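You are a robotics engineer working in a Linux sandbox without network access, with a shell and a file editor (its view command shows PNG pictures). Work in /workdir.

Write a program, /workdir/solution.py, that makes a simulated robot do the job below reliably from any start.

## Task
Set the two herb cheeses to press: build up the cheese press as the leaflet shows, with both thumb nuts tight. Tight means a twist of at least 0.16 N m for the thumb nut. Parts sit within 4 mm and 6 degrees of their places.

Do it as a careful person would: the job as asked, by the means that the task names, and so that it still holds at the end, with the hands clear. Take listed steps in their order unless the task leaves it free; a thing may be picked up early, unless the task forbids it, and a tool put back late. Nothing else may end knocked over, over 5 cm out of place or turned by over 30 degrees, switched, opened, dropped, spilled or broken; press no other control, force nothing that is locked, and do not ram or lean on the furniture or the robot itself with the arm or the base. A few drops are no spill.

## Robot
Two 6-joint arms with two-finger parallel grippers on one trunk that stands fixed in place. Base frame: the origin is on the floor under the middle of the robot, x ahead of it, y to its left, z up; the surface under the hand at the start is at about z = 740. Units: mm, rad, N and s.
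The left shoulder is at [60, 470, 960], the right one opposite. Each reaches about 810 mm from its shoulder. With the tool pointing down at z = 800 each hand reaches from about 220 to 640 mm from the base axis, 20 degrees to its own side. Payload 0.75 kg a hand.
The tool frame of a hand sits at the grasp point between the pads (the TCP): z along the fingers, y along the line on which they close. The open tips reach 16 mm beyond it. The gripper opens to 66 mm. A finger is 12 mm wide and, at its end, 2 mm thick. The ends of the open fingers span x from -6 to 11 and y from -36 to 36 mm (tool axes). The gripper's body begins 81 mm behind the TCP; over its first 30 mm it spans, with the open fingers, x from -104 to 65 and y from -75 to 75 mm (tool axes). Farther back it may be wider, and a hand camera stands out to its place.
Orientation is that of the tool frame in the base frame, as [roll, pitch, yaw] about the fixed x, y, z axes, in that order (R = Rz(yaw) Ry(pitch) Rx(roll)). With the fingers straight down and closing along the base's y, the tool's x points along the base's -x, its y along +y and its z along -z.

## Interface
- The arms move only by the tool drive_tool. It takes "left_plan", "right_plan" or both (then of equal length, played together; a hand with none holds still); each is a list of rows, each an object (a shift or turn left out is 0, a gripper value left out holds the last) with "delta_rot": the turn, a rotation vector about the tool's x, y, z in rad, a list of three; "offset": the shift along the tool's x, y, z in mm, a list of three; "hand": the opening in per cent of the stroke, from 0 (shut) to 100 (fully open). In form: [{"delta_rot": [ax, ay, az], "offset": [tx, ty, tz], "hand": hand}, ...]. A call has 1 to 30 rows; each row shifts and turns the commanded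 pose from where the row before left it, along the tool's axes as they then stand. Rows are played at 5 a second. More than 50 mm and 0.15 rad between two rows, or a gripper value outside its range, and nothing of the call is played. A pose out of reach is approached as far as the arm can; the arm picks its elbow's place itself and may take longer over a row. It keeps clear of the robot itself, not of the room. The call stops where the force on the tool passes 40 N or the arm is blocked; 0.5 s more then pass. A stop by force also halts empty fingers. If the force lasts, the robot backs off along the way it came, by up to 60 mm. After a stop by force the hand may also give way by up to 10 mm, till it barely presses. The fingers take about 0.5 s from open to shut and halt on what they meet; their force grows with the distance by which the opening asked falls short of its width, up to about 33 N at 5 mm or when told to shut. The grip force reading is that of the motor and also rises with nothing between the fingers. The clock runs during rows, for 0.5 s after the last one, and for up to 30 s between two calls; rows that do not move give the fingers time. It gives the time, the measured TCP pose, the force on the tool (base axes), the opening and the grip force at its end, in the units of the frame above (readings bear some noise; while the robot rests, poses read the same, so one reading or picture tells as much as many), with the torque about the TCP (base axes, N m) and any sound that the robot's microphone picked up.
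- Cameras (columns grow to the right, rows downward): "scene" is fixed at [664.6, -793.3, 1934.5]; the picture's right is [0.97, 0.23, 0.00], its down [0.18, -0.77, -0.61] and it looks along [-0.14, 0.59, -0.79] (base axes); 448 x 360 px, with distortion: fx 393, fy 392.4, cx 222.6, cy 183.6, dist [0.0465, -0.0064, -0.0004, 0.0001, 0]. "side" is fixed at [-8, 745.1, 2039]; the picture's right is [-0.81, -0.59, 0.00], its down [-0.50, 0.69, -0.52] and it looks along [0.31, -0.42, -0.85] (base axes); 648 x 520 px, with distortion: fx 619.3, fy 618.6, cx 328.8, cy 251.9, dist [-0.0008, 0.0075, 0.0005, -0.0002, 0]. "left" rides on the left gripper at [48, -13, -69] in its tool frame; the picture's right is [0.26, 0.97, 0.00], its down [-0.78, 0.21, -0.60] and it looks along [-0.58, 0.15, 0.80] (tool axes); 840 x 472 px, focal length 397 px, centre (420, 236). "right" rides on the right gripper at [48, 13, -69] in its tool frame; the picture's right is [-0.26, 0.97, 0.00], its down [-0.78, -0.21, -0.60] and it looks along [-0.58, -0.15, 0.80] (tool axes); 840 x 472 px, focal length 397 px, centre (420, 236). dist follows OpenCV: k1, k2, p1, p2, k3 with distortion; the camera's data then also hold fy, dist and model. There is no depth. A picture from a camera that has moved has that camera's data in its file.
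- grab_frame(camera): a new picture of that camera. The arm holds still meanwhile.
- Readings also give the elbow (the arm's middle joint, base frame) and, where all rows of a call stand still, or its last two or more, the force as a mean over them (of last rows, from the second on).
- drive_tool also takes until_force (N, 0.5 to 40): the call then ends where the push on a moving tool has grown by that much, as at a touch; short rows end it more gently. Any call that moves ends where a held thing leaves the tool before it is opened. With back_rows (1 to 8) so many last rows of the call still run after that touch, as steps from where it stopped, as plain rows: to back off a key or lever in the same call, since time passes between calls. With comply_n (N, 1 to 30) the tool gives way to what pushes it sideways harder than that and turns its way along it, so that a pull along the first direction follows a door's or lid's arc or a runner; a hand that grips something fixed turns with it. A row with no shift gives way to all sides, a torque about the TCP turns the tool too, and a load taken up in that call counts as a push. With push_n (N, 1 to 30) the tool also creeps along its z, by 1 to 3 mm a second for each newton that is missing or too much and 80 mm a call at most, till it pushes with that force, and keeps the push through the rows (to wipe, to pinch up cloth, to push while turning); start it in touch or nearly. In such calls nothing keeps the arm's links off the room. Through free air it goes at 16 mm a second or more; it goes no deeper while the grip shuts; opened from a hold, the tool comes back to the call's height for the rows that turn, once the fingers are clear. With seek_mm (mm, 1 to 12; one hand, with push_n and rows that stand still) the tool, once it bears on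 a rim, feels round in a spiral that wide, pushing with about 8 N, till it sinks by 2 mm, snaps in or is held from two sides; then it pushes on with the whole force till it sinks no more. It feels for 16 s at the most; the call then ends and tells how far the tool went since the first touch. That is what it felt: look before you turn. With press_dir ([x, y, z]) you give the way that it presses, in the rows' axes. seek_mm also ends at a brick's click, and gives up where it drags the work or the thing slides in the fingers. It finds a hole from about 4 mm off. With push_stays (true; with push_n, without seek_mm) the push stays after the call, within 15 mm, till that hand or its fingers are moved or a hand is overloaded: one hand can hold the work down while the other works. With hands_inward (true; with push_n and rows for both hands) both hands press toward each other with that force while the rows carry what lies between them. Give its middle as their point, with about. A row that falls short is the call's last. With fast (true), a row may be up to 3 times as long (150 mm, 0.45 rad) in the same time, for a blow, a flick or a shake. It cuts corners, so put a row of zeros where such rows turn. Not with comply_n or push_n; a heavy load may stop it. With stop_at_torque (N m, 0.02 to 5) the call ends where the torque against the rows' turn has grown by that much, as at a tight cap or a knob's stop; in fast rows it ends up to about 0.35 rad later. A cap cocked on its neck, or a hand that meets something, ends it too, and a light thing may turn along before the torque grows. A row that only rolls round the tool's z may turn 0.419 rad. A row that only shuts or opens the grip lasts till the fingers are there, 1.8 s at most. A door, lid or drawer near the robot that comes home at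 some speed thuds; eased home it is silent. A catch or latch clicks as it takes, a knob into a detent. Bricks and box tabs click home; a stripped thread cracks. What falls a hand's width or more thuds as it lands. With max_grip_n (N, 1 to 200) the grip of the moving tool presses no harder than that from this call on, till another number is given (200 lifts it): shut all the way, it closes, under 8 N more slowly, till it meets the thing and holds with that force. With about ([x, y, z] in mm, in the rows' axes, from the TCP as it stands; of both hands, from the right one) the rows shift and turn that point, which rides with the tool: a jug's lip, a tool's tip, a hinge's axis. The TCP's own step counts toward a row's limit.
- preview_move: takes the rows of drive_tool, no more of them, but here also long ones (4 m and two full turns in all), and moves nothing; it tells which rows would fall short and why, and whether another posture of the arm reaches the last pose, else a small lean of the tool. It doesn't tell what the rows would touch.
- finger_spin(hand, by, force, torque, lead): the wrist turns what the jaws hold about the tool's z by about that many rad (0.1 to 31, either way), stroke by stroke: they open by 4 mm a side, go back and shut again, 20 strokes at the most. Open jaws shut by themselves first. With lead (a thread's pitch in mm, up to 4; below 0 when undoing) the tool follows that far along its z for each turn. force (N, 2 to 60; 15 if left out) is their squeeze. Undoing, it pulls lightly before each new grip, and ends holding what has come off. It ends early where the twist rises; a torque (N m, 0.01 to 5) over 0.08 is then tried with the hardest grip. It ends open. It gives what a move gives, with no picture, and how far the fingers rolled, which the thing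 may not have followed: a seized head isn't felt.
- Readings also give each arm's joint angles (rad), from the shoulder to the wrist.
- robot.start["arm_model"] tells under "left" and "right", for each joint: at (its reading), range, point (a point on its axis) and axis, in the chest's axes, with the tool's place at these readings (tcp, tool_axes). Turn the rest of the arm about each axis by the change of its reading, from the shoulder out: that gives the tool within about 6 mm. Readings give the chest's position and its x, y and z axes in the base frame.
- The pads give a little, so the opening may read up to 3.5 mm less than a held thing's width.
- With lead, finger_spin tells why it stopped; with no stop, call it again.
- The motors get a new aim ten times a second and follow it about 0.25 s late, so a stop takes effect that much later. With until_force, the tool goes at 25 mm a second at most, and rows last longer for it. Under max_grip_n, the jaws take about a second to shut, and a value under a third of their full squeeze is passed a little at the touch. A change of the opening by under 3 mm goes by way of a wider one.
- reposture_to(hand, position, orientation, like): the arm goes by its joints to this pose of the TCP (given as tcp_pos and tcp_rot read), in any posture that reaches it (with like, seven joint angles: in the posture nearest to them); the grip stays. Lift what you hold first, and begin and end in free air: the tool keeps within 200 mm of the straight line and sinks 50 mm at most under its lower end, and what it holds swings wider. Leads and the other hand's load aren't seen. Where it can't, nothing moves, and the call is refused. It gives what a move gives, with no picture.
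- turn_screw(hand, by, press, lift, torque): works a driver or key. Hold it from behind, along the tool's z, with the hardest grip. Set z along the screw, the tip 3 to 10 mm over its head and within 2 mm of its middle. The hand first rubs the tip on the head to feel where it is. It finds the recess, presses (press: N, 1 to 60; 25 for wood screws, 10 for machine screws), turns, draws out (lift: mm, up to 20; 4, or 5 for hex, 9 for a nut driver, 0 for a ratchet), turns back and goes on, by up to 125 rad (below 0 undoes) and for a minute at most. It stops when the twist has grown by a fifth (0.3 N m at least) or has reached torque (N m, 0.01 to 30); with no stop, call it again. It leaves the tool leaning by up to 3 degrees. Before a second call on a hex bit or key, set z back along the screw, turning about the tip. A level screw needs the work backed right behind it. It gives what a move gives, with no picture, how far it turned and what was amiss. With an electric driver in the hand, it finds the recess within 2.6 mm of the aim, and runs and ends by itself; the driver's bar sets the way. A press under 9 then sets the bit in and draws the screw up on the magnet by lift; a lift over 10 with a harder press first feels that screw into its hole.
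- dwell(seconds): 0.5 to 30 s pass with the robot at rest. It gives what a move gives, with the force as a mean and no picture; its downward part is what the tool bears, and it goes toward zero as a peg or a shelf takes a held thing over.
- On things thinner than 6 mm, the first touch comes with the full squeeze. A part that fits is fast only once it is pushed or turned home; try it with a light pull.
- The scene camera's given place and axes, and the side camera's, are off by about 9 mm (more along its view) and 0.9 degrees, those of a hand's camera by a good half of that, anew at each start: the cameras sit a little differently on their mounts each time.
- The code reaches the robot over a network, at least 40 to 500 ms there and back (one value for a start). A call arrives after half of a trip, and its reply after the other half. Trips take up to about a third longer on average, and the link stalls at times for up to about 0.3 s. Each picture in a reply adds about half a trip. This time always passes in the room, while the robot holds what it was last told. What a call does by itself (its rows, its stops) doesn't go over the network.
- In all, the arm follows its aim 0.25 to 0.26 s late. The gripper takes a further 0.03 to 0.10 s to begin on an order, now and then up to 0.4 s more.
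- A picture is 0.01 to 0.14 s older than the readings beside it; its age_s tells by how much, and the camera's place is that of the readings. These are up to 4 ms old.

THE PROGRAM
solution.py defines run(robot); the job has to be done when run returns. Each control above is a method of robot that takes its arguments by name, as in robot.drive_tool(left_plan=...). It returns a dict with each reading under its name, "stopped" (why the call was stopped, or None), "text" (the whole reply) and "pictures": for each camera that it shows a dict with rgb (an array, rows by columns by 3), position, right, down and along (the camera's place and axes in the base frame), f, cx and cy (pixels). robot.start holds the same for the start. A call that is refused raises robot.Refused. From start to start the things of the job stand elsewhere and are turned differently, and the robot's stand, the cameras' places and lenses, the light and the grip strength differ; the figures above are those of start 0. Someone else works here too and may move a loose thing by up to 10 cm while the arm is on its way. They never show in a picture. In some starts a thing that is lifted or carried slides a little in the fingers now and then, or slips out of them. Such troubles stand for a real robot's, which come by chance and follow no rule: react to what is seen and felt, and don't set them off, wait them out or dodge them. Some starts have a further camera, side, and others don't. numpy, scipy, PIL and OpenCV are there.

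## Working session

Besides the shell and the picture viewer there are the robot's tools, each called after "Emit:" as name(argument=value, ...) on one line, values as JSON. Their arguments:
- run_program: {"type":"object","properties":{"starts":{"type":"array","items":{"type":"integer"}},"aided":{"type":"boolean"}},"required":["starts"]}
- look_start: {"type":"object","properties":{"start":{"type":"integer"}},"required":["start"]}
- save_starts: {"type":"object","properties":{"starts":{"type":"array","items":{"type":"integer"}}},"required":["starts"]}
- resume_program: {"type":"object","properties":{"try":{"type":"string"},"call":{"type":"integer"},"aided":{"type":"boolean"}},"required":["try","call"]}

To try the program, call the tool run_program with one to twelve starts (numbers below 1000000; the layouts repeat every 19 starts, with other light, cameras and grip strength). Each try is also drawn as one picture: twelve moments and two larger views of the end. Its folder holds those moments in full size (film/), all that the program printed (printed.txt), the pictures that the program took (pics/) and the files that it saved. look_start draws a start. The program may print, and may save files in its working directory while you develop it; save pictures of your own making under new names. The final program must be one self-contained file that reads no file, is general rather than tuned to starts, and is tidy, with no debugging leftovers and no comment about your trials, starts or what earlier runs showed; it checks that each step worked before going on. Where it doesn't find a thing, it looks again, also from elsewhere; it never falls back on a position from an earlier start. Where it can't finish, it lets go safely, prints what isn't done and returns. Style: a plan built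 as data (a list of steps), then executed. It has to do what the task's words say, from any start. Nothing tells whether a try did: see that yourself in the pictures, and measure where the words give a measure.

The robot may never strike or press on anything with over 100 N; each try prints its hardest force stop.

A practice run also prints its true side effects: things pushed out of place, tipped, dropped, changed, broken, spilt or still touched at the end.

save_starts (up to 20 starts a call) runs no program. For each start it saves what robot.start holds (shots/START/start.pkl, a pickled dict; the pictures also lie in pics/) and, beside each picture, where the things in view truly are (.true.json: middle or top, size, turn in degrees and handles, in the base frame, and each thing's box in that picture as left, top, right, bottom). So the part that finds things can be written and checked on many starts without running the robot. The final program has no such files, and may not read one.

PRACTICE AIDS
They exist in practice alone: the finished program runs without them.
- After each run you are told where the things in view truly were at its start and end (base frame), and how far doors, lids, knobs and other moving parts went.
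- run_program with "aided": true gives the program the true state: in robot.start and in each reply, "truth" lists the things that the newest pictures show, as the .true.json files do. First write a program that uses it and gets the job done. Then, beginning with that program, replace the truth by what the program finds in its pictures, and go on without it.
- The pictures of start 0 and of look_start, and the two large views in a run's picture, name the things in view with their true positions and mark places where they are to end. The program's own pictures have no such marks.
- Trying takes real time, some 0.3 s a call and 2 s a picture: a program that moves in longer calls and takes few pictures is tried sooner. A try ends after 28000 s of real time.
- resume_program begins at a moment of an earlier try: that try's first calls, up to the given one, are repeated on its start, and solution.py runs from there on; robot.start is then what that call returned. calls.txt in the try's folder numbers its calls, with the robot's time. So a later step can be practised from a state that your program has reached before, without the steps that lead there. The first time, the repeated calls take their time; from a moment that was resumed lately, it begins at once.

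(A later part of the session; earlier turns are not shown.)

```bash
cd /workdir/dev; cat src/d_world.py
```

```text
# ---------------------------------------------------------------------------- the arms' geometry

SHOULDERS = {"left": np.array([60.0, 470.0, 960.0]), "right": np.array([60.0, -470.0, 960.0])}
MOUNTS = {"left": frame((48, -13, -69), np.radians([-31.13, -23.9, 72.39])),
          "right": frame((48, 13, -69), np.radians([-25.68, -33.25, 100.75]))}
UPPER_ARM, FOREARM, HAND = np.array([59.55, 0, 300]), 300.0, 199.7
JOINT_AXES = np.eye(3)[[2, 1, 1, 2, 1, 2]]
JOINT_SHIFTS = np.array([(0, 0, 0), (0, 0, 0), UPPER_ARM, UP * FOREARM, (0, 0, 0), (0, 0, 0)])


def joint_frames(side, joints):
    frames = [frame(SHOULDERS[side])]
    for shift, axis, angle in zip(JOINT_SHIFTS, JOINT_AXES, joints):
        frames.append(frames[-1] @ frame(shift, axis * angle))
    return frames[1:]


def forward(side, joints):
    return joint_frames(side, joints)[-1] @ rise(HAND)


def backward(side, poses):
    """The joint angles for tool poses, elbow up; a pose out of reach gets a straight arm."""
    x, y, z = (poses[..., :3, 3] - HAND * poses[..., :3, 2] - SHOULDERS[side]).T
    upper, kink = norm(UPPER_ARM), np.arctan2(UPPER_ARM[0], UPPER_ARM[2])
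    bend = np.arccos(np.clip((x * x + y * y + z * z - upper ** 2 - FOREARM ** 2) / (2 * upper * FOREARM), -1, 1))
    waist = np.arctan2(y, x)
    lean = np.arctan2(np.hypot(x, y), z) - kink - np.arctan2(FOREARM * np.sin(bend), upper + FOREARM * np.cos(bend))
    forearm = Rotation.from_euler("ZY", np.transpose([waist, lean + bend + kink])).as_matrix()
    hand = np.swapaxes(forearm, -1, -2) @ poses[..., :3, :3]
    return np.transpose([waist, lean, bend + kink, np.arctan2(hand[..., 1, 2], hand[..., 0, 2]),
                         np.arccos(np.clip(hand[..., 2, 2], -1, 1)), np.arctan2(hand[..., 2, 1], -hand[..., 2, 0])])


class Chain:
    """An arm's geometry with what is known of its errors: the offsets of its joint readings, of its
    shoulder and of its tool, and a small remainder at the tool that changes with the posture."""
    SPREAD = np.r_[np.array([2, 1, 1, 4, 2, 3.5]) * DEG,
                   [4, 4, 2], np.repeat([0.12 * DEG, 1.2, 0.25 * DEG, 0.4, 0.07 * DEG], 3)]
    SIZE, REMAINDER = len(SPREAD), slice(18, None)

    def __init__(self, side):
        self.side, self.mount, self.tint = side, MOUNTS[side], TABLE_TINT
        self.errors = np.zeros(self.SIZE)
        self.joints = self.joints_at_look = np.zeros(6)

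    def prior(self):
        """The errors' covariance: the tool may be degrees off, but its tips only some millimetres."""
        joints = backward(self.side, frame(SHOULDERS[self.side] + (520, 0, -140), (0, np.pi, 0)))
        tips = np.array([forward(self.side, joints + step)[:3, 3] for step in 1e-4 * np.eye(6)])
        slopes = np.pad((tips - forward(self.side, joints)[:3, 3]) / 1e-4, ((0, self.SIZE - 6), (0, 0)))
        return inv(np.diag(self.SPREAD ** -2.0) + slopes @ slopes.T / 3.0 ** 2)

    def misfits(self):
        """The displacements of the shoulder and of the tool."""
        tool = self.errors[12:18] + self.errors[self.REMAINDER]
        return frame(self.errors[6:9]) @ about(SHOULDERS[self.side], self.errors[9:12]), frame(tool[:3], tool[3:])

    def pose_at(self, joints):
        shoulder, tool = self.misfits()
        return shoulder @ forward(self.side, joints + self.errors[:6]) @ tool

    def pose(self):
        return self.pose_at(self.joints)

    def camera(self):
        return self.pose() @ self.mount

    def joints_for(self, pose):
        """What the joints read when the tool truly has this pose."""
        shoulder, tool = self.misfits()
        return backward(self.side, inv(shoulder) @ pose @ inv(tool)) - self.errors[:6]

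    def wrist(self, poses):
        """Where the wrist is, from the shoulder, when the tool has these poses."""
        return poses[..., :3, 3] - HAND * poses[..., :3, 2] - SHOULDERS[self.side] - self.errors[6:9]

    def slopes(self, points, gradients):
        """Pixels per unit of each error, for points that stand still in the room."""
        frames = joint_frames(self.side, self.joints + self.errors[:6])
        joints = [cross(points - at[:3, 3], gradients) @ (at[:3, :3] @ axis) for at, axis in zip(frames, JOINT_AXES)]
        pose = self.pose()
        tool = motion_slopes(points, gradients, pose[:3, 3], pose[:3, :3])
        return -np.c_[np.transpose(joints), motion_slopes(points, gradients, SHOULDERS[self.side], np.eye(3)),
                      tool, tool]

    def shift(self, step):
        self.errors = self.errors + step


def align_roughly(views):
    """Set the offsets of the arms' joints and shoulders so that the landmarks of all views fall together."""
    arms, seen = list(dict.fromkeys(arm for arm, _ in views)), []
    for arm, picture in views:
        arm.joints = picture.joints
        seen.append(landmarks(picture, arm.camera()))
    names = [(view, kind) for view, marks in enumerate(seen) for kind, _ in marks]
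    pairs = np.array([(i, j) for (i, first), (j, second) in itertools.combinations(enumerate(names), 2)
                      if first[0] != second[0] and first[1] == second[1]], int).reshape(-1, 2)

    def gaps(offsets):
        spots = []
        for arm, own in zip(arms, offsets.reshape(-1, 8)):
            arm.errors = np.pad(own, (0, Chain.SIZE - 8))
        for (arm, picture), marks in zip(views, seen):
            arm.joints = picture.joints
            camera = arm.camera()
            spots += [on_level(camera, pixel[None], TABLE + KINDS[kind].prisms[0].middle[2])[0, :2]
                      for kind, pixel in marks]
        return np.subtract(*np.reshape(spots, (-1, 2))[pairs.T]).ravel()

    information = inv(block_diag(*(arm.prior()[:8, :8] for arm in arms)))
    offsets = np.zeros(len(information))
    for scale in np.geomspace(45, 5, 14):
        now = gaps(offsets)
        slopes = np.transpose([gaps(offsets + step) - now for step in 1e-4 * np.eye(len(offsets))]) / 1e-4
        weights = np.repeat((1 + (norm(now.reshape(-1, 2), axis=1) / scale) ** 2) ** -2.0, 2) / scale ** 2
        offsets -= np.linalg.solve(information + slopes.T @ (slopes * weights[:, None]),
                                   slopes.T @ (weights * now) + information @ offsets)
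    gaps(offsets)


# ---------------------------------------------------------------------------- what is where

ON_TABLE = np.array([40, 40, 0.2, 0.15 * DEG, 0.15 * DEG, 20 * DEG])
SHIFTED = np.array([15, 15, 0, 0, 0, 10 * DEG])
IN_FINGERS = np.array([2.5, 0.4, 3.5, 0.9 * DEG, 5 * DEG, 1.5 * DEG])
PERCHED = np.array([40, 40, 5, 5 * DEG, 5 * DEG, 20 * DEG])  # a cheese may stand on the slate or on its edge
LEANING = np.array([12, 12, 15, 12 * DEG, 12 * DEG, 12 * DEG])

# The share of a thing's outline that was in view; the shares of that part which lay on an edge, had
# the thing's colour inside, and had another colour outside as well; and a tally of hits and misses.
Sighting = namedtuple("Sighting", "share sharp coloured distinct tally")
UNSEEN = Sighting(0, 0, 0, 0, 0)
FAINT, BORE, BACKED, OUTER = range(4)  # kinds of edges; a backed one has its own colour behind it
NEAR = 680.0  # things farther from the camera are neither entered nor struck off


def pooled(sightings):
    """Several sightings as one, each weighted by its share."""
    table = np.array(sightings, float)
    return Sighting(table[:, 0].sum(), *(table[:, 0] @ table[:, 1:] / max(table[:, 0].sum(), 1e-9)))


def overlap(kind, pose, other_kind, other_pose):
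    """Whether two things of one colour would take up much the same room."""
    first, second = KINDS[kind].prisms[0], KINDS[other_kind].prisms[0]
    between = inv(pose) @ other_pose
    return KINDS[kind].colour == KINDS[other_kind].colour and min(
        first.distance(apply(between, second.middle)), second.distance(apply(inv(between), first.middle))) < 8


def height_of(kind, pose):
    """How far a thing's lowest point is above the table."""
    return min(apply(pose, prism.vertices)[:, 2].min() for prism in KINDS[kind].prisms) - TABLE


def drawing(camera, things):
    """The labels that these things would have in a picture."""
    labels = np.zeros(SIZE[::-1], np.uint8)
    bodies = [(apply(thing.pose(), prism.vertices), KINDS[thing.kind].colour) for thing in things for prism in thing.prisms]
    for vertices, colour in sorted(bodies, key=lambda body: body[0][:, 2].min()):
        paint(labels, apply(inv(camera), vertices), LABEL[colour])
    return labels


def clear_of(camera, covered):
    """The pixels of the work area that keep a margin from the covered ones."""
    area = np.zeros(covered.shape, np.uint8)
    spots = apply(inv(camera), corners(*(np.linspace(*span, 30) for span in WORK_AREA.T), (TABLE + 10,)))
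    paint(area, spots[spots[:, 2] > 30], 1)
    return (area > 0) & (cv2.dilate(covered.astype(np.uint8), np.ones((7, 7), np.uint8)) == 0)


def fill_of(kind, camera, blob):
    """A blob's size on the table, as a multiple of a kind's; nothing if it is far away."""
    ground = on_level(camera, blob, TABLE + 10)
    area = cv2.contourArea(ground[:, :2].astype(np.float32)) * (norm(ground.mean(0) - camera[:3, 3]) < NEAR)
    return area / np.prod(np.ptp(KINDS[kind].prisms[0].rim[:, :2], axis=0))


class Thing:
    """A part. Its parent is None in the room, the base once it is fitted, an arm while it is held."""

    def __init__(self, kind):
        self.kind, self.prisms = kind, KINDS[kind].prisms
        self.local = self.parent = None
        self.sighting, self.evidence, self.pinned = UNSEEN, 0.0, False

    def pose(self):
        return self.local if self.parent is None else self.parent.pose() @ self.local

    def shift(self, step):
        self.local = nudged(self.local, step)

    def turn_half_a_lobe(self):
        self.local = self.local @ spin(np.pi / 8)

    def seen(self):
        """Whether the last picture showed it where it is thought to be."""
        return self.sighting.share > 0.04 and self.sighting.sharp > (0.35 if self.sighting.coloured > 0.6 else 0.6)


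class World:
    """One Kalman filter over the arms' errors and the poses of all things, fed by their outlines."""

    def __init__(self, arms):
        self.arms, self.things = arms, []
        self.covariance = None
        self.forget()

    def forget(self):
        self.things = []
        self.covariance = block_diag(*(arm.prior() for arm in self.arms))

    def block(self, member):
        if member in self.arms:
            start = Chain.SIZE * self.arms.index(member)
            return slice(start, start + Chain.SIZE)
        start = Chain.SIZE * len(self.arms) + 6 * self.things.index(member)
        return slice(start, start + 6)

    def drop(self, thing):
        block = self.block(thing)
        self.covariance = np.delete(np.delete(self.covariance, block, 0), block, 1)
        self.things.remove(thing)

    def put(self, thing, pose, spread, parent=None, pivot=None):
        """Enter a thing at a pose, in place of what was known of it."""
        if thing in self.things:
            self.drop(thing)
        thing.parent, thing.local = parent, pose if parent is None else inv(parent.pose()) @ pose
        self.things.append(thing)
        self.covariance = np.pad(self.covariance, (0, 6))
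        self.doubt(thing, spread, pivot)

    def doubt(self, thing, spread, pivot=None):
        """Add uncertainty to a thing's pose, in its parent's axes; turns are about the pivot."""
        root = np.diag(np.array(spread, float))
        if pivot is not None:
            root[:3, 3:] = cross(root[3:, 3:], thing.local[:3, 3] - pivot).T
        self.covariance[self.block(thing), self.block(thing)] += root @ root.T

    def loose(self, kind):
        """The things of a kind that stand about, the best attested first."""
        return sorted((thing for thing in self.things if thing.kind == kind and thing.parent is None),
                      key=lambda thing: -thing.evidence)

    def in_view(self, camera):
        shown = []
        for thing in self.things:
            local = apply(inv(camera) @ thing.pose(), np.vstack([prism.vertices[::4] for prism in thing.prisms]))
            inside = (abs(pixels_of(local) - CENTRE) < SIZE / 2).all(1) & (local[:, 2] > 10)
            if inside.any() and local[inside, 2].min() < 750:
                shown.append(thing)
        return shown

    def outlines(self, camera, picture):
        """For each thing in view: its visible edge points and normals in its own frame, their roles,
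        and the share of its outline that they make up."""
        shown, eye = self.in_view(camera), camera[:3, 3]
        bodies = [(index, thing.pose(), prism) for index, thing in enumerate(shown) for prism in thing.prisms]
        pieces, masks = [], {colour: np.zeros_like(picture.labels) for colour in COLOURS}
        for index, pose, prism in bodies:
            paint(masks[KINDS[shown[index].kind].colour], apply(inv(camera) @ pose, prism.vertices), 1)
        for number, (index, pose, prism) in enumerate(bodies):
            points, normals, outer = prism.edges(apply(inv(pose), eye))
            placed = apply(pose, points)
            pixels, across, _ = in_picture(camera, placed, normals @ pose[:3, :3].T)
            backed = lookup(masks[KINDS[shown[index].kind].colour], pixels + 4 * across)
            roles = np.where(prism.faint, FAINT, np.where(outer, OUTER - backed, BORE))
            pieces.append(np.c_[points, normals, placed, roles, np.tile((index, number), (len(points), 1)),
                                lookup(picture.labels, pixels) != LABEL["unseen"]][thinned(pixels, 3.5)])
        if not pieces:
            return {}
        table = np.vstack(pieces)
        placed, roles, owners, numbers, visible = table[:, 6:9], *table[:, 9:12].T, table[:, 12] > 0
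        for number, (_, pose, prism) in enumerate(bodies):
            tested = visible & (numbers != number)
            visible[tested] = ~prism.hides(apply(inv(pose), eye), apply(inv(pose), placed[tested]))
        outlines = {}
        for index, thing in enumerate(shown):
            own = visible & (owners == index)
            if (own & (roles > FAINT)).sum() > 5 or own.sum() > 20:
                share = visible[(owners == index) & (roles > FAINT)].mean()
                outlines[thing] = table[own, :3], table[own, 3:6], roles[own], share
        return outlines

    def measure(self, arm, picture, outlines, window):
        """How far the picture's edges lie from the outlines, and how that changes with the state."""
        owners = np.repeat(np.arange(len(outlines)), [len(outline[2]) for outline in outlines.values()])
        poses = np.array([thing.pose() for thing in outlines])[owners]
        points, normals, roles = (np.concatenate(column) for column in list(zip(*outlines.values()))[:3])
        points = np.einsum("nij,nj->ni", poses[:, :3, :3], points) + poses[:, :3, 3]
        pixels, across, gradients = in_picture(arm.camera(), points, np.einsum("nij,nj->ni", poses[:, :3, :3], normals))
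        slopes = np.zeros((len(points), len(self.covariance)))
        slopes[:, self.block(arm)] = arm.slopes(points, gradients)
        for index, member in enumerate(outlines):
            own = owners == index
            while isinstance(member, Thing):
                axes = np.eye(3) if member.parent is None else member.parent.pose()[:3, :3]
                slopes[own, self.block(member)] = motion_slopes(points[own], gradients[own], member.pose()[:3, 3], axes)
                member = member.parent
            if member is arm:
                slopes[own, self.block(arm)] = 0
        gains = norm(gradients, axis=1)
        leeway = np.hypot(1.2, 0.3 * gains).clip(max=3)
        windows = np.maximum(np.minimum(3 * np.sqrt(((slopes @ self.covariance) * slopes).sum(1)) + 1, window), leeway + 0.7)
        offsets, found = picture.sharp_edges(pixels, across, np.minimum(windows, 6))
        colours, wide = np.array([LABEL[KINDS[thing.kind].colour] for thing in outlines])[owners], windows > 6
        if wide.any():
            offsets[wide], found[wide] = picture.colour_edges(pixels[wide], across[wide], windows[wide], colours[wide])
            found &= ~wide | (roles == OUTER)
        hits = found & (abs(offsets) < leeway)
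        inside, outside = (lookup(picture.labels, pixels + sign * (leeway[:, None] + 1.3) * across) == colours
                           for sign in (-1, 1))
        biases = np.zeros((len(points), len(outlines), 3))
        biases[np.arange(len(points)), owners] = np.c_[1.5 * (roles != BORE), across] * np.hypot(0.2, 0.08 * gains)[:, None]
        for index, (thing, outline) in enumerate(outlines.items()):
            solid, outer = (owners == index) & (roles > FAINT), (owners == index) & (roles >= BACKED)
            thing.sighting = UNSEEN if not outer.any() else Sighting(
                outline[3], hits[solid].mean(), inside[outer].mean(), (inside & (~outside | (roles == BACKED)))[outer].mean(),
                (hits[solid] - 0.45).sum() + (inside[outer] - 0.8).sum())
        self.dbg = owners, roles, offsets, found, gradients, points  #dbg
        return np.c_[slopes, biases.reshape(len(points), -1)][found], offsets[found]

    def fit(self, arm, picture, widest):
        """Move the estimate till the outlines lie on the picture's edges."""
        total = information = inv(self.covariance)
        moved = np.zeros(len(self.covariance))
        for thing in self.things:
            thing.sighting = UNSEEN
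        for windows in ([size for size in (36, 26, 18) if size <= widest], (12, 8, 5), (3, 2, 2)):
            outlines = self.outlines(arm.camera(), picture) if windows else {}
            for window in windows if outlines else ():
                step, total = robust_step(*self.measure(arm, picture, outlines, window), max(window / 4, 0.6),
                                          information, -information @ moved)
                moved += step
                for member in self.arms + self.things:
                    member.shift(step[self.block(member)])
        covariance = inv(total)
        self.covariance = (covariance + covariance.T) / 2

    def snapshot(self):
        return self.covariance.copy(), [arm.errors for arm in self.arms], {thing: thing.local for thing in self.things}

    def restore(self, snapshot):
        self.covariance, self.things = snapshot[0].copy(), list(snapshot[2])
        for arm, errors in zip(self.arms, snapshot[1]):
            arm.errors = errors
        for thing, local in snapshot[2].items():
            thing.local = local

    def unexplained(self, camera, picture, known):
        """The labels without the known things, and the pixels of the work area that are clear of these."""
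        covered = drawing(camera, known) > 0
        return np.where(covered, np.uint8(LABEL["unseen"]), picture.labels), clear_of(camera, covered)

    def discover(self, camera, labels, free):
        """Score, pose and kind of each thing in the free part of a picture."""
        finds = []
        for colour in COLOURS:
            for blob in blobs_of((labels == LABEL[colour]) & free):
                matches = [(*match(kind, at_rest(kind), labels, camera, blob), kind) for kind in KINDS
                           if KINDS[kind].colour == colour and 0.35 < fill_of(kind, camera, blob) < 9]
                if matches:
                    finds.append(max(matches, key=lambda found: found[0]))
        return [found for found in finds if found[0] > 0.72]

    def age(self, arm):
        """Let the remainder of the arm's error fade with the way that it has gone since it last looked."""
        kept = min(0.9, np.exp(-norm(arm.joints - arm.joints_at_look) / 0.4))
        remainder = np.arange(len(self.covariance))[self.block(arm)][Chain.REMAINDER]
        self.covariance[remainder] *= kept
        self.covariance[:, remainder] *= kept
        self.covariance[remainder, remainder] += (1 - kept ** 2) * Chain.SPREAD[Chain.REMAINDER] ** 2
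        arm.errors, arm.joints_at_look = arm.errors.copy(), arm.joints
        arm.errors[Chain.REMAINDER] *= kept

    def suspects(self, camera, distinct, sharp):
        """The loose things that were well in view in the last picture, but did not suit it that well."""
        return [thing for thing in self.things if thing.parent is None and thing.sighting.share > 0.35
                and norm(thing.pose()[:3, 3] - camera[:3, 3]) < NEAR
                and (thing.sighting.distinct < distinct and thing.sighting.sharp < sharp or thing.sighting.sharp < 0.3)]

    def second_guess(self, arm, picture, before, suspects, change, merit, widest):
        """Fit again from the state before, with a change to the suspects. Return that state with the
        change made to those things whose merit it raises, and whether there are any."""
        was = {thing: merit(thing.sighting) for thing in suspects}
        self.restore(before)
        for thing in suspects:
            change(thing)
        self.fit(arm, picture, widest)
        bettered = [thing for thing in suspects if merit(thing.sighting) > was[thing] + 0.1]
        self.restore(before)
        for thing in bettered:
            change(thing)
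        return self.snapshot(), bool(bettered)

    def observe(self, arm, picture, widest=12):
        """Take in a picture: refine what is known, drop what is gone, add what is new."""
        arm.joints = picture.joints
        self.age(arm)
        knobs = [thing for thing in self.things if thing.kind == "nut" and norm((thing.pose() - arm.camera())[:3, 3]) < 280]
        for knob in knobs:
            self.doubt(knob, np.r_[0, 0, 0, 6 * DEG * knob.local[:3, 2]])
        before = self.snapshot()
        self.fit(arm, picture, widest)
        camera = arm.camera()
        knobs = [knob for knob in knobs if knob.sighting.share > 0.2 and knob.sighting.sharp < 0.6]
        if knobs:
            before, _ = self.second_guess(arm, picture, before, knobs, Thing.turn_half_a_lobe,
                                          lambda sighting: sighting.sharp, widest)
            self.fit(arm, picture, widest)
        suspects = self.suspects(camera, 0.8, 0.7)
        if suspects:
            before, shifted = self.second_guess(arm, picture, before, suspects, lambda thing: self.doubt(thing, SHIFTED),
                                                lambda sighting: max(sighting.distinct + sighting.sharp, 1.1) / 2, 36)
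            widest = 36 if shifted else widest
            self.fit(arm, picture, widest)
        doubtful = [thing for thing in self.suspects(camera, 0.65, 0.6) if not thing.pinned]
        gone = [thing for thing in doubtful if thing.sighting.share > 0.55 and (
            thing.sighting.coloured < 0.2 or thing.evidence < 1 and thing.sighting.distinct < 0.35)]
        new = []
        labels, free = self.unexplained(camera, picture, set(self.in_view(camera)) - set(doubtful))
        for score, pose, kind in self.discover(camera, labels, free):
            rivals = [thing for thing in self.things if overlap(thing.kind, thing.pose(), kind, pose)]
            if all(thing in doubtful and (thing.kind == kind or thing.evidence < 1 or thing in gone)
                   and score_of(thing.kind, thing.pose(), labels, camera) < score - 0.1 for thing in rivals):
                gone += [thing for thing in rivals if thing not in gone]
                new.append((kind, pose))
        if gone or new:
            self.restore(before)
            for thing in gone:
                self.drop(thing)
            for kind, pose in new:
                self.put(Thing(kind), pose, PERCHED if kind == "cheese" else ON_TABLE)
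            self.fit(arm, picture, max(widest, 18))
        for thing in self.things:
            thing.evidence += thing.sighting.share * (thing.sighting.sharp + thing.sighting.distinct - 1)
        for kind in KINDS:
            for better, worse in itertools.combinations(self.loose(kind), 2):
                if worse in self.things and not worse.pinned and overlap(kind, better.pose(), kind, worse.pose()):
                    self.drop(worse)

    def follow_slide(self, arm, picture, thing, looseness):
        """Allow for a held thing having slid in the fingers, and far if it does not suit the picture
        otherwise. One that hardly shows is left where it is."""
        before, trials = self.snapshot(), []
        for depth, spread in ((0, looseness), (0, 3), (5, 1), (10, 1)):
            thing.local = frame(-depth * arm.pose()[2, :3]) @ thing.local
            self.doubt(thing, IN_FINGERS * spread, FINGERTIP)
            start = self.snapshot()
            self.fit(arm, picture, 36)
            self.restore(before)
            if not trials and thing.sighting.share < 0.075:
                return
            trials.append((thing.seen() * thing.sighting.sharp + 0.15 * (not trials), start))
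            if trials[0][0] > 0.7:
                break
        self.restore(max(trials, key=lambda trial: trial[0])[1])

    def review(self, views, thing, widest):
        """Fit earlier pictures again; return the sightings of one thing in them."""
        postures, sightings = [arm.joints for arm in self.arms], []
        for arm, picture in views:
            arm.joints = picture.joints
            self.age(arm)
            self.fit(arm, picture, widest)
            sightings.append(thing.sighting)
        for arm, joints in zip(self.arms, postures):
            arm.joints = joints
        return sightings

    def is_new(self, kind, pose):
        return not any(overlap(kind, pose, thing.kind, thing.pose()) for thing in self.things
                       if thing.kind == kind or thing.parent is None and not thing.pinned)

    def guesses(self, kind, arm, picture, hints=()):
        """Scores and poses of a missing part that may lie any way up, even on other things: where a
        picture shows its colour unexpectedly, and around the hinted poses."""
        camera, colour = arm.pose_at(picture.joints) @ arm.mount, LABEL[KINDS[kind].colour]
        stray = (picture.labels == colour) & clear_of(camera, drawing(camera, self.in_view(camera)) == colour)
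        blobs = [(blob, level) for blob in blobs_of(stray) if 0.12 < fill_of(kind, camera, blob) < 9 for level in (0, 18)]
        blobs += [(pixels_of(apply(inv(camera) @ hint, 1.5 * KINDS[kind].prisms[0].rim)), hint[2, 3] - TABLE) for hint in hints]
        edges = picture.edge_distances()
        found = [match(kind, rise(level) @ at_rest(kind, fall), picture.labels, camera, blob, edges)
                 for blob, level in blobs for fall in (0, *FALLS.get(kind, ()))]
        return sorted((guess for guess in found if guess[0] > 0.5 and self.is_new(kind, guess[1])), key=lambda guess: -guess[0])

    def locate(self, kind, views, hints=()):
        """The tally and the pose with which a missing part suits some pictures best; None if it suits none."""
        guesses = [guess for view in views for guess in self.guesses(kind, *view, hints)]
        poses = list(hints)
        for _, pose in sorted(guesses, key=lambda guess: -guess[0]):
            poses += [pose] * all(norm((pose - other)[:3, 3]) > 15 or norm((pose - other)[:3, 2]) > 0.4 for other in poses)
        start, results = self.snapshot(), []
        for pose, leaning in itertools.product(poses[:len(hints) + 6], (False, True)):
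            thing = Thing(kind)
            self.put(thing, pose if leaning else rise(-height_of(kind, pose)) @ pose, LEANING if leaning else ON_TABLE,
                     pivot=apply(pose, thing.prisms[0].middle))
            self.review(views, thing, 36)
            self.doubt(thing, (LEANING if leaning else ON_TABLE) / 8)
            sightings = self.review(views, thing, 12)
            thing.sighting = pooled(sightings)
            trace("guess", leaning=leaning, start=pose[:3, 3], at=thing.pose()[:3, 3], tilt=tilt_of(thing.pose()) / DEG,  #dbg
                  sighting=thing.sighting, tally=sum(sighting.tally for sighting in sightings))  #dbg
            self.restore(start)
            if thing.seen() and thing.sighting.sharp > 0.5 and thing.sighting.share > 0.8 and height_of(
                    kind, thing.pose()) > -2.5 and self.is_new(kind, thing.pose()):
                results.append((sum(sighting.tally for sighting in sightings) * (1 - 0.15 * leaning), thing.pose()))
        return max(results, key=lambda result: result[0], default=None)
```

```bash
cd /workdir/dev; cat src/e_planning.py; cat src/f_arm.py
```

```text
# ---------------------------------------------------------------------------- room to move

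CELL, MAP_CORNER, MAP_SHAPE = 2.0, np.array([0.0, -900.0]), (480, 900)
FINGERTIP = np.array([3.0, 0.0, 13.0])  # the point that the fingertips pinch
HAND_PIECES = [corners((-24, 22), (-75, 75), (-81, -111)), corners((20, 65), (-32, 32), (-58, -95)),
               corners((-104, -20), (-24, 24), (-98, -135)), corners((-40, 45), (-50, 50), (-111, -225))]


def skin(points, spacing):
    """Points all over the convex hull of the given ones."""
    faces = []
    for a, b, c in points[ConvexHull(points).simplices]:
        count = int(max(norm(b - a), norm(c - a), norm(c - b)) / spacing) + 1
        i, j = np.triu_indices(count + 1)
        faces.append(a + np.outer(i, b - a) / count + np.outer(count - j, c - a) / count)
    faces = np.vstack(faces)
    return np.vstack([points, faces[np.unique(np.rint(faces / spacing), axis=0, return_index=True)[1]]])


@functools.lru_cache(None)
def hand_skin(opening):
    return np.vstack([skin(piece, 4) for piece in finger_pieces(opening)] + [skin(piece, 7) for piece in HAND_PIECES])


def forearm_skin(arm, pose):
    """Points on the underside of the forearm when the tool has this pose."""
    elbow, wrist = (at[:3, 3] for at in joint_frames(arm.side, arm.joints_for(pose))[2:4])
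    across = np.outer(np.linspace(-45, 45, 12), unit(cross(wrist - elbow, UP))) - 45 * UP
    return (np.linspace(elbow, wrist, 36)[:, None] + across).reshape(-1, 3)


def cells_of(points):
    cells = np.rint((points[..., :2] - MAP_CORNER) / CELL).astype(np.int32)
    return np.clip(cells, 0, np.subtract(MAP_SHAPE, 1))


def disc(radius):
    return cv2.getStructuringElement(cv2.MORPH_ELLIPSE, (2 * round(radius / CELL) + 1,) * 2)


class Clutter:
    """Where the bare table has been seen, and where something that is no part, such as the leaflet."""
    SPOTS = corners(*(corner + CELL * np.arange(0, size, 2) for corner, size in zip(MAP_CORNER, MAP_SHAPE)), (TABLE,))

    def __init__(self):
        self.bare, self.foreign = np.zeros((2, len(self.SPOTS)), bool)

    def add(self, world, camera, picture):
        labels, free = world.unexplained(camera, picture, world.things)
        local = apply(inv(camera), self.SPOTS)
        near = np.flatnonzero((local[:, 2] > 30) & (norm(local, axis=1) < 900))
        pixels = pixels_of(local[near])
        self.bare[near] |= lookup(labels, pixels) == LABEL["table"]
        self.foreign[near] |= lookup(free & (labels != LABEL["unseen"]), pixels)
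        unknown = np.flatnonzero(self.foreign & ~self.bare)
        for thing in world.things:
            if thing.parent is None and thing.seen():
                spots = unknown[norm(self.SPOTS[unknown] - thing.pose()[:3, 3], axis=1) < thing.prisms[0].radius + 30]
                self.foreign[spots] = thing.prisms[0].distance(apply(inv(thing.pose()), self.SPOTS[spots])) > 15

    def as_map(self, flags):
        return flags.reshape(MAP_SHAPE[0] // 2, -1).repeat(2, 0).repeat(2, 1).astype(np.uint8)

    def heights(self):
        """A small unknown patch counts as a stray part, a large one as the leaflet, which leans back."""
        unknown = cv2.morphologyEx(self.as_map(self.foreign & ~self.bare), cv2.MORPH_OPEN, disc(8))
        unknown[:cells_of(WORK_AREA[0] + 40)[0]] = unknown[:, self.as_map(self.bare).sum(0) * CELL < 200] = 0
        _, patches, stats, _ = cv2.connectedComponentsWithStats(unknown)
        large = stats[:, cv2.CC_STAT_AREA] * CELL ** 2 > 9000
        slope = np.minimum(20 + 2.6 * CELL * np.cumsum(unknown, 0), 270)
        heights = (unknown * np.where(large[patches], slope, 50)).astype(np.float32)
        heights[:cells_of(WORK_AREA[0] - 10)[0]] = 110  # the slab that carries the arms
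        return heights


class Terrain:
    """The height of everything on the table, grown by several margins."""
    MARGINS = (2, 4, 6, 10, 16, 24)

    def __init__(self, things, heights):
        for thing in things:
            pose = thing.pose()
            for prism in thing.prisms:
                layer, outline = np.zeros_like(heights), apply(pose, prism.vertices)
                cv2.fillConvexPoly(layer, cv2.convexHull(cells_of(outline)[:, ::-1].copy()), outline[:, 2].max() - TABLE)
                if prism.cavity and tilt_of(pose) < 10 * DEG:
                    floor = apply(pose, prism.cavity.rim + UP * prism.cavity.low)
                    cv2.fillPoly(layer, [cells_of(floor)[:, ::-1].copy()], floor[:, 2].max() - TABLE)
                np.maximum(heights, layer, out=heights)
        self.taken = heights > 0
        self.grown = np.stack([TABLE + cv2.dilate(np.where(self.taken, heights + margin, np.float32(-3)), disc(margin))
                               for margin in self.MARGINS], -1)

    def shortfalls(self, points):
        """For each margin, how far the points would have to rise to keep it."""
        rows, columns = cells_of(points).T
        return (self.grown[rows, columns] - points[:, 2:]).max(0)

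    def clearance(self, points):
        return max((margin for margin, lack in zip(self.MARGINS, self.shortfalls(points)) if lack <= 0), default=0)


# ---------------------------------------------------------------------------- choosing grasps and ways

LONGEST_REACH = 600.0  # from the shoulder to the wrist
JOINT_RANGES = np.array([[-2.0, -1.5, 0.3, -2.6, 0.15, -2.95], [2.0, 1.205, 2.8, 2.6, 2.1, 2.95]])
TILTS = np.array([0, 12, -12, 22, -22, 31, -31, 38, -38, 44, -44, 49, -49, 54]) * DEG

# A grip: the pinched point in the part's frame, the heading at which the jaws close across it,
# the width between the jaws, and a cost.
Grip = namedtuple("Grip", "point heading width cost", defaults=(0,))
GRIPS = {
    "tray": [Grip((0, 43.5, 10), heading, 3) for heading in (0, np.pi)]
    + [Grip((83.5, 0, 10), heading, 3, 6) for heading in (-np.pi / 2, np.pi / 2)],
    "grid": [Grip((0, 0, height), heading, width, cost + extra) for height, cost in ((19, 0), (26, 3))
             for heading, width, extra in ((np.pi / 2, 8, 0), (0, 30, 3))],
    "mould": [Grip((0, 0, 39), 0, 60), Grip((0, 0, 48), 0, 60, 3)],
    "cheese": [Grip((0, 0, 33), 0, 51), Grip((0, 0, 38), 0, 51, 3)],
    "follower": [Grip((0, 0, 23), 0, 26), Grip((0, 0, 31), 0, 26, 3)],
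    "bar": [Grip((along, 0, 6), 0, 32, (along / 20) ** 2) for along in (0, -20, 20, -40, 40, -60, 60)],
    "spring": [Grip((0, 0, 14), 0, 17.4), Grip((0, 0, 25), 0, 17.4, 3)],
    "washer": [Grip((0, 0, 0), 0, 24)],
    "nut": [Grip((0, 0, 10), 0, 31)],
}
# Turns in degrees by which the hand may come askew to a far part, which yields as the jaws shut.
SQUARE = (0, 0, 0)
SLANTS = {"grid": [(0, 0, turn) for turn in (-20, -10, 10, 20)], "bar": [(turn, 0, 0) for turn in (-16, -9, 9, 16)]}

PICK_HOVER = 55.0
STROKE_STEP = 7.5 * DEG
KNOB, PAD = np.array([0, 0, 12.0]), np.array([1.5, 0, 12])  # the points of nut and tool that meet for turning

Way = namedtuple("Way", "arm grip tilt")
# A hold at some pose: the turn that is applied to the symmetric part, and the hand's slant.
Hold = namedtuple("Hold", "cost turn slant")
# A transfer: the tool's pose on the part before and after the jaws shut, and the part's pose at the end.
Transfer = namedtuple("Transfer", "cost arm grip slant approach grasp goal")


def pointing(heading, tilt):
    """The tool's turn with its fingers down, tilted towards the heading; its camera is at the rear."""
    return spin(heading) @ frame(turn=(0, np.pi - tilt, 0))


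@functools.lru_cache(None)
def grasp_of(grip, tilt, slant=SQUARE):
    """The tool's pose in the part's frame, with the fingertips just above the part's underside at least."""
    grasp = frame(grip.point, np.radians(slant)) @ pointing(grip.heading, tilt) @ frame(-FINGERTIP)
    lowest = apply(grasp, np.vstack(finger_pieces(grip.width)))[:, 2].min()
    return rise(max(0.0, (0.0 if slant[0] else 1.2) - lowest)) @ grasp


def gape(width):
    """The opening with which the fingers come down around a part and leave it."""
    return min(66, round(width) + 12)


@functools.lru_cache(None)
def symmetries(kind):
    count = KINDS[kind].turns or 24
    return np.array([spin(2 * np.pi * number / count) for number in range(count)])


def roomy_gape(width, pose, terrain):
    """As wide an opening as the things around leave room for; a hand that leans to one jaw keeps it narrow."""
    wider = [min(66, gape(width) + more) for more in (16, 8) if abs(pose[2, 1]) < 0.1]
    return next((opening for opening in wider if terrain.clearance(apply(pose, hand_skin(opening))) >= 6), gape(width))


def within_reach(arm, pose, extra=-2):
    """The pose, drawn in towards the shoulder as far as need be."""
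    wrist = arm.wrist(pose)
    excess = norm(wrist[:2]) - np.sqrt(max((LONGEST_REACH + extra) ** 2 - wrist[2] ** 2, 0))
    return frame(-max(excess, 0) * unit(wrist * (1, 1, 0))) @ pose


def strain(arm, poses):
    """How awkward these poses are for the arm; infinite where they are out of its range."""
    joints = arm.joints_for(poses)
    stretch = norm(arm.wrist(poses), axis=-1)
    allowed = ((joints > JOINT_RANGES[0]) & (joints < JOINT_RANGES[1])).all(-1) & (stretch < LONGEST_REACH)
    near_limits = np.maximum([(stretch - 560) / 18, (joints[..., 1] - 1.1) / 0.04, (0.4 - joints[..., 4]) / 0.1], 0)
    return np.where(allowed, (near_limits ** 2).sum(0) + joints ** 2 @ (0, 0, 0, 2, 0, 0.05), np.inf)


def crowding(arm, pose, opening, terrain):
    """How close the arm comes to things at this pose and on its way down to it; infinite if it touches."""
    points = apply(pose, hand_skin(opening))
    clearance = min(terrain.clearance(points), points[hand_skin(opening)[:, 2] < -30, 2].min() - TABLE - 4)
    if clearance >= 2:
        clearance = min(clearance, 0.6 * terrain.clearance(forearm_skin(arm, pose)))
    for lifted in (rise(height) @ pose for height in (70, 130, 190)):
        if clearance >= 2 and norm(arm.wrist(lifted)) > LONGEST_REACH:
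            clearance = min(clearance, terrain.clearance(apply(within_reach(arm, lifted), hand_skin(opening))))
    return 16 / clearance if clearance >= 2 else np.inf


def ways_for(arms, kind):
    return [Way(*way) for way in itertools.product(arms, GRIPS[kind], TILTS)]


def easiest(arm, tools, hover, opening, terrain, costs=0):
    """The cost and the number of the easiest of some tool poses, each reached from above."""
    strains = costs + strain(arm, np.vstack([tools, rise(hover) @ tools])).reshape(2, -1).max(0)
    best = (np.inf, 0)
    for number in np.argsort(strains):
        if strains[number] + 1 >= best[0]:
            break
        best = min(best, (strains[number] + crowding(arm, tools[number], opening, terrain), number))
    return best


def holds(ways, kind, pose, hover, terrain, slants=()):
    """The easiest hold for each way in which a part can be held at this pose."""
    rim = KINDS[kind].prisms[0].rim + 4 * UP
    choices = list(itertools.product(symmetries(kind), [SQUARE] + [
        slant for slant in slants if terrain.clearance(apply(pose @ spin(slant[2] * DEG), rim))]))
    found = {}
    for way in ways:
        tools = np.array([pose @ turn @ grasp_of(way.grip, way.tilt, slant) for turn, slant in choices])
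        cost, number = easiest(way.arm, tools, hover, gape(way.grip.width), terrain,
                               norm([slant for _, slant in choices], axis=1) * 0.8)
        if cost < np.inf:
            found[way] = Hold(cost, *choices[number])
    return found


def drawbacks(way):
    """The cost of a way to hold a part: of the grip, of the tilt, and of having it on the camera's blind side."""
    aside = inv(grasp_of(way.grip, way.tilt))[1, 3] * np.sign(MOUNTS[way.arm.side][1, 3])
    return way.grip.cost + (way.tilt / (20 * DEG)) ** 2 + 5 * (aside > 20)


def transfer_between(starts, ends, goal):
    """The easiest transfer, given the holds at its start and at its end; None if they share no way."""
    transfers = [Transfer(start.cost + ends[way].cost + drawbacks(way), way.arm, way.grip,
                          start.slant, start.turn @ grasp_of(way.grip, way.tilt, start.slant),
                          start.turn @ grasp_of(way.grip, way.tilt), goal @ ends[way].turn @ inv(start.turn))
                 for way, start in starts.items() if way in ends]
    return min(transfers, key=lambda transfer: transfer.cost, default=None)


def longest_stroke(arms, pose, terrain):
    """The arm that can turn a nut at this pose the farthest in one go, and the tool's poses on the nut."""
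    count, strokes = round(2 * np.pi / STROKE_STEP), []
    for arm, tilt in itertools.product(arms, TILTS):
        grasps = np.array([frame(KNOB) @ pointing(-number * STROKE_STEP, tilt) @ frame(-PAD) for number in range(count)])
        tools = pose @ grasps
        usable = np.isfinite(strain(arm, tools)) & np.isfinite(strain(arm, rise(-12) @ tools))
        usable &= np.r_[abs(np.diff(arm.joints_for(tools), axis=0)).max(1) < 0.5, True]
        for number in np.flatnonzero(usable):
            usable[number] = crowding(arm, rise(-12) @ tools[number], 50, terrain) < 3
        order = np.roll(np.arange(count), -usable.argmin())
        run = max(np.split(order, np.flatnonzero(~usable[order])), key=len)[1:]
        strokes.append((len(run) * np.cos(tilt) ** 2, len(strokes), arm, grasps[run]))
    return max(strokes)[2:]


def free_places(kind, terrain, clutter, near):
    """Poses in which a part can stand clear of everything else, the nearest to a point first."""
    room = cv2.morphologyEx(clutter.as_map(clutter.bare), cv2.MORPH_CLOSE, disc(30)) & ~terrain.taken
    room = cv2.distanceTransform(room, cv2.DIST_L2, 5) * CELL
    footprint = np.vstack([KINDS[kind].prisms[0].rim * share for share in (1, 0.5, 0)])
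    places = []
    for spot, heading in itertools.product(corners(np.arange(260, 640, 30), np.arange(-600, 601, 30), (TABLE,)),
                                           np.arange(6) * np.pi / 6 if KINDS[kind].turns else [0]):
        pose = frame(spot, (0, 0, heading))
        space = room[tuple(cells_of(apply(pose, footprint)).T)].min()
        if space > 14:
            places.append((norm(spot[:2] - near[:2]) - 4 * min(space, 45), len(places), pose))
    return [pose for _, _, pose in sorted(places)]


def vantages(arms, spot, distance, terrain, last=None):
    """Arms and tool poses from which the hand camera sees a spot, each from another side than the last."""
    options = []
    for arm, heading, tilt in itertools.product(arms, np.arange(16) * np.pi / 8, np.radians([-25, -10, 5, 20, 35])):
        camera = pointing(heading, tilt) @ arm.mount
        ray = unit(rays_of(camera, np.array([[CENTRE[0], 125]]))[0])
        pose = frame(spot - distance * ray - camera[:3, 3]) @ pointing(heading, tilt)
        cost = strain(arm, pose) + (np.arccos(-ray[2]) / (25 * DEG)) ** 2
        if cost < 12 and terrain.clearance(np.vstack([apply(pose, hand_skin(66)), forearm_skin(arm, pose)])) > 20:
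            options.append([cost, arm, pose])
    pose = last and last.pose()
    while options:
        for option in options if last else ():
            option[0] += 3 * (option[1] is not last) + 8 * max(0, option[2][:3, 1] @ pose[:3, 1])
        _, last, pose = options.pop(int(np.argmin([option[0] for option in options])))
        yield last, pose


def route(arm, goal, terrain, load):
    """Tool poses that lead to the goal: straight up, across as low as is safe, and straight down.
    The load is a set of points that ride with the tool."""
    start, end = arm.joints, arm.joints_for(goal)
    count = 2 + int(max(abs(end - start) / (0.05, 0.06, 0.08, 0.12, 0.1, 0.13)))
    poses = [arm.pose_at(joints) for joints in np.linspace(start, end, count)]
    body = np.vstack([hand_skin(66), hand_skin(20), load])

    def lifted(pose, level):
        return within_reach(arm, rise(level - pose[2, 3]) @ pose)

    levels = np.array([pose[2, 3] for pose in poses])
    for _ in range(3):
        for number, pose in enumerate(lifted(*pair) for pair in zip(poses, levels)):
            points = np.vstack([apply(pose, body), forearm_skin(arm, pose)])
            levels[number] += max(0, terrain.shortfalls(points)[-1] + 12, TABLE + 90 - points[:, 2].min())
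        levels = np.minimum(np.maximum.accumulate(levels), np.maximum.accumulate(levels[::-1])[::-1])
        levels = np.maximum(levels, np.maximum(np.r_[levels[1:], 0], np.r_[0, levels[:-1]]) - 10)

    def leg(pose, level):
        return [lifted(pose, height) for height in np.linspace(pose[2, 3], level, 2 + int(abs(level - pose[2, 3]) / 30))]

    across = [lifted(*pair) for pair in zip(poses, levels)]
    return leg(poses[0], levels[0]) + across[:1] + across + across[-1:] + leg(goal, levels[-1])[:0:-1] + [goal]


# ---------------------------------------------------------------------------- driving an arm

FRICTION = np.array([5, 11, 5.5, 8, 2.5, 5]) / 1000  # how far a turning joint trails its aim
TOUCH = 4.0  # N of upward force, beyond that in free air, that tell of a contact


class Arm(Chain):
    """An arm on the robot. `aim` is the commanded posture; the soft joints trail it."""
    PLAY = np.array([1, 0, 0, 0, 0, 1], bool)  # joints that trail by friction alone, without a load

    def __init__(self, robot, side):
        super().__init__(side)
        self.robot, self.parked, self.adrift = robot, False, True
        self.sag = self.free_lag = self.droop = np.zeros(6)
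        self.transfer = None
        self.read(robot.start)
        self.aim = self.joints_at_look = self.joints

    def read(self, reply):
        turn = Rotation.from_euler("xyz", reply[f"{self.side}_tcp_rot"]).as_rotvec()
        self.joints = backward(self.side, frame(reply[f"{self.side}_tcp_pos"], turn))
        self.opening = reply[f"{self.side}_opening"]
        self.twist = reply[f"{self.side}_ft_torque"][2]
        self.posture = list(reply[f"{self.side}_joint angles"])
        self.force = np.array(reply[f"{self.side}_ft_force"])

    def send(self, rows, **options):
        """Play rows, and tell whether they ended at the torque that was asked for."""
        for first in range(0, len(rows), 30):
            reply = self.robot.drive_tool(**{f"{self.side}_plan": rows[first:first + 30]}, **options)
            self.read(reply)
            if reply["stopped"] or "out of reach" in reply["text"]:
                self.aim, self.adrift = self.joints, True
                if "torque grew" in str(reply["stopped"]):
                    return True
                raise Setback(f"the {self.side} arm stopped short ({reply['stopped'] or 'out of reach'})")
        return False

    def rows_to(self, aims, pace=40.0, swing=0.145):
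        """The rows that take the aim through these postures."""
        rows = []
        for aim in aims:
            aim = np.maximum(aim, (-9, -9, 0.3, -9, -9, -9))
            step = inv(forward(self.side, self.aim)) @ forward(self.side, aim)
            turn = turn_of(step)
            count = 1 + int(max(norm(step[:3, 3]) / pace, norm(turn) / swing))
            rows += [{"offset": (frame(turn=-turn * done / count)[:3, :3] @ step[:3, 3] / count).tolist(),
                      "delta_rot": (turn / count).tolist()} for done in range(count)]
            self.aim = aim
        return rows

    def anchor(self):
        """Rows only shift the aim, which drifts and is reset by stops; this sets it outright, in free air."""
        pose = forward(self.side, self.aim)
        self.read(self.robot.reposture_to(hand=self.side, position=pose[:3, 3].tolist(),
                                          orientation=Rotation.from_matrix(pose[:3, :3]).as_euler("xyz").tolist(),
                                          like=self.posture))
        self.adrift = False

    def follow(self, poses, opening=None):
        rows = self.rows_to([self.joints_for(pose) + self.sag for pose in poses])
        self.send(rows + ([] if opening is None else [jaws(opening)]))

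    def learn_sag(self):
        self.sag = self.sag + np.where(self.PLAY, 0, 0.3 * (self.aim - self.joints - self.sag))

    def open_to(self, opening):
        self.send([jaws(opening), {}])

    def shut(self, force):
        self.send([jaws(0), {}], max_grip_n=force)

    def grips(self, width):
        return max(width - 4.5, 0.8) < self.opening < width + 4.5

    def nudge(self, motion):
        """A short move of the aim. A joint that is stuck in its play gets the push that frees it."""
        aim = self.joints_for(motion @ self.pose_at(self.aim))
        sense = np.sign(aim - self.aim) * (self.PLAY & (abs(aim - self.aim) > 0.0007))
        self.send(self.rows_to([aim + sense * np.maximum(0, 0.004 - sense * (self.aim - self.joints))], pace=12))

    def steer(self, goal, point, step, band):
        """Go down by a step, and correct what is more than the band off the goal's line. Smaller
        errors are left alone, since every correction sets the joints' friction off anew."""
        pose, axes = self.pose(), spin(self.joints[0])[:3, :3]
        gap, turn = (apply(goal, point) - apply(pose, point)) @ axes, turn_of(goal @ inv(pose)) @ axes
        shift = axes @ (gap * (abs(gap) > band) * (0.8, 1, 0)) - step * UP
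        self.nudge(frame(shift) @ about(apply(pose, point), axes @ (0.7 * turn * (abs(turn) > 0.008))))

    def lower(self, goal, probes, gate, slack, beyond=0.0, feel=False):
        """Go straight down to the goal, or beyond it, till something is met; return how far above it
        the tool ends. At the gate's height, first get the probes (points that ride with the tool)
        within slack of their line. With feel, try to jiggle past what is met."""
        free, lined_up, met = [], False, np.inf
        for _ in range(60):
            gaps = apply(self.pose(), probes) - apply(goal, probes)
            height, astray = gaps[:, 2].mean(), norm(gaps[:, :2], axis=1).max()
            trace("lower", height=height, astray=astray, force=self.force)  #dbg
            if not lined_up:
                free.append(np.clip(self.force[2], -0.3, 2))
                self.free_lag = self.aim - self.joints
                if height < gate + 1.5:
                    lined_up, slack = astray < slack or height < gate - 2.5, slack * 1.1
            if height < 0.6 - beyond:
                break
            if self.force[2] - np.median(free) > TOUCH:
                if not feel or height < 2.5 or height > met - 1.5:
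                    break
                met = height
                self.jiggle()
                continue
            if lined_up:
                step = min(np.clip(0.6 * min(height, gate - 4 - height), 3.5, 12), height + beyond + 0.5)
            else:
                step = np.clip(0.6 * (height - gate), 1.5, 30)
            self.steer(goal, probes.mean(0), step, 0.5 if not lined_up else 1 if height > gate - 9 else 2)
        return height

    def jiggle(self):
        """Bear down lightly and rock the wrist's joints, so that a part slips off an edge that it has caught on."""
        relaxed = self.joints + np.where(self.PLAY, 0, self.free_lag)
        middle = self.joints_for(rise(-3) @ self.pose_at(relaxed))
        rolls, pitches = np.array([(1, 0), (-1, 0), (0, 1), (0, -1), (1, 1), (-1, -1), (1, -1), (-1, 1), (0, 0)]).T
        roll = 0.019 / max(np.sin(middle[4]), 0.5)
        rocks = np.outer(rolls, (0, 0, 0, roll, 0, -roll * np.cos(middle[4]))) + np.outer(pitches, (0, 0, 0, 0, 0.013, 0))
        self.send(self.rows_to(middle + np.repeat(rocks, 2, 0)))
        trace("jiggle", force=self.force)  #dbg

    def relax(self):
        """Take back the push with which the tool bears on something."""
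        self.send(self.rows_to([self.joints + np.where(self.PLAY, 0, self.free_lag)]))

    def lift(self, height):
        """Go straight up after going down, allowing for the joints' friction to reverse."""
        was, lag = self.pose(), np.where(self.PLAY, 0, self.free_lag)
        wanted = [self.joints_for(within_reach(self, rise(part) @ was, 2)) for part in np.linspace(0, height, 5)[1:]]
        lag = lag + 2 * FRICTION * (0, 1, 1, 0, 1, 0) * np.tanh((wanted[1] - self.joints) / 0.008)
        self.send(self.rows_to([joints + lag for joints in wanted]))
        trace("lift", moved=(self.pose() - was)[:3, 3] @ spin(self.joints[0])[:3, :3], flip=1e3 * (self.aim - self.joints - self.free_lag), way=1e3 * (wanted[1] - self.joints_for(was)))  #dbg

    def learn_droop(self):
        """After going down: the joints' lag without the part that is due to friction."""
        came = np.tanh((self.joints - self.joints_for(rise(12) @ self.pose())) / 0.004)
        self.droop = np.where(self.PLAY, 0, self.aim - self.joints - FRICTION * came)

    def sweep(self, poses, swing=0.145, **options):
        """Follow a smooth path closely, leading each joint by its friction."""
        wanted = np.array([self.joints_for(pose) for pose in poses])
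        leads = FRICTION * np.tanh(np.diff(wanted, axis=0) / 0.004)
        return self.send(self.rows_to(wanted[1:] + self.droop + leads, swing=swing), **options)

    def sweep_to(self, poses):
        """Follow a path with open fingers, and bring the pads to within a few millimetres of its end."""
        self.sweep(poses)
        for _ in range(4):
            if norm(apply(self.pose(), PAD) - apply(poses[-1], PAD)) < 2.8:
                return
            lack = 0.7 * (self.joints_for(poses[-1]) - self.joints)
            self.droop = self.droop + 0.7 * lack
            self.send(self.rows_to([self.aim + lack]))
        raise Setback(f"the {self.side} hand does not settle around the nut")

    def wring(self, centre, enough):
        """Turn clockwise by small steps till the twist reads enough or the pads slip off; return the reading."""
        start = apply(self.pose(), PAD)
        for _ in range(14):
            self.nudge(about(centre, -2 * DEG * UP))
            trace("wring", twist=self.twist, slid=apply(self.pose(), PAD) - start)  #dbg
            if self.twist > enough or norm(apply(self.pose(), PAD) - start) > 4:
                break
        return self.twist

    def picture(self):
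        picture = Picture(self.robot.grab_frame(camera=self.side)["pictures"][self.side]["rgb"],
                          self.joints, self.opening, self.tint)
        self.tint = picture.tint
        return picture


def jaws(opening):
    """A row that only sets the gripper."""
    return {"hand": float(np.clip(opening / 0.66, 0, 100))}
```

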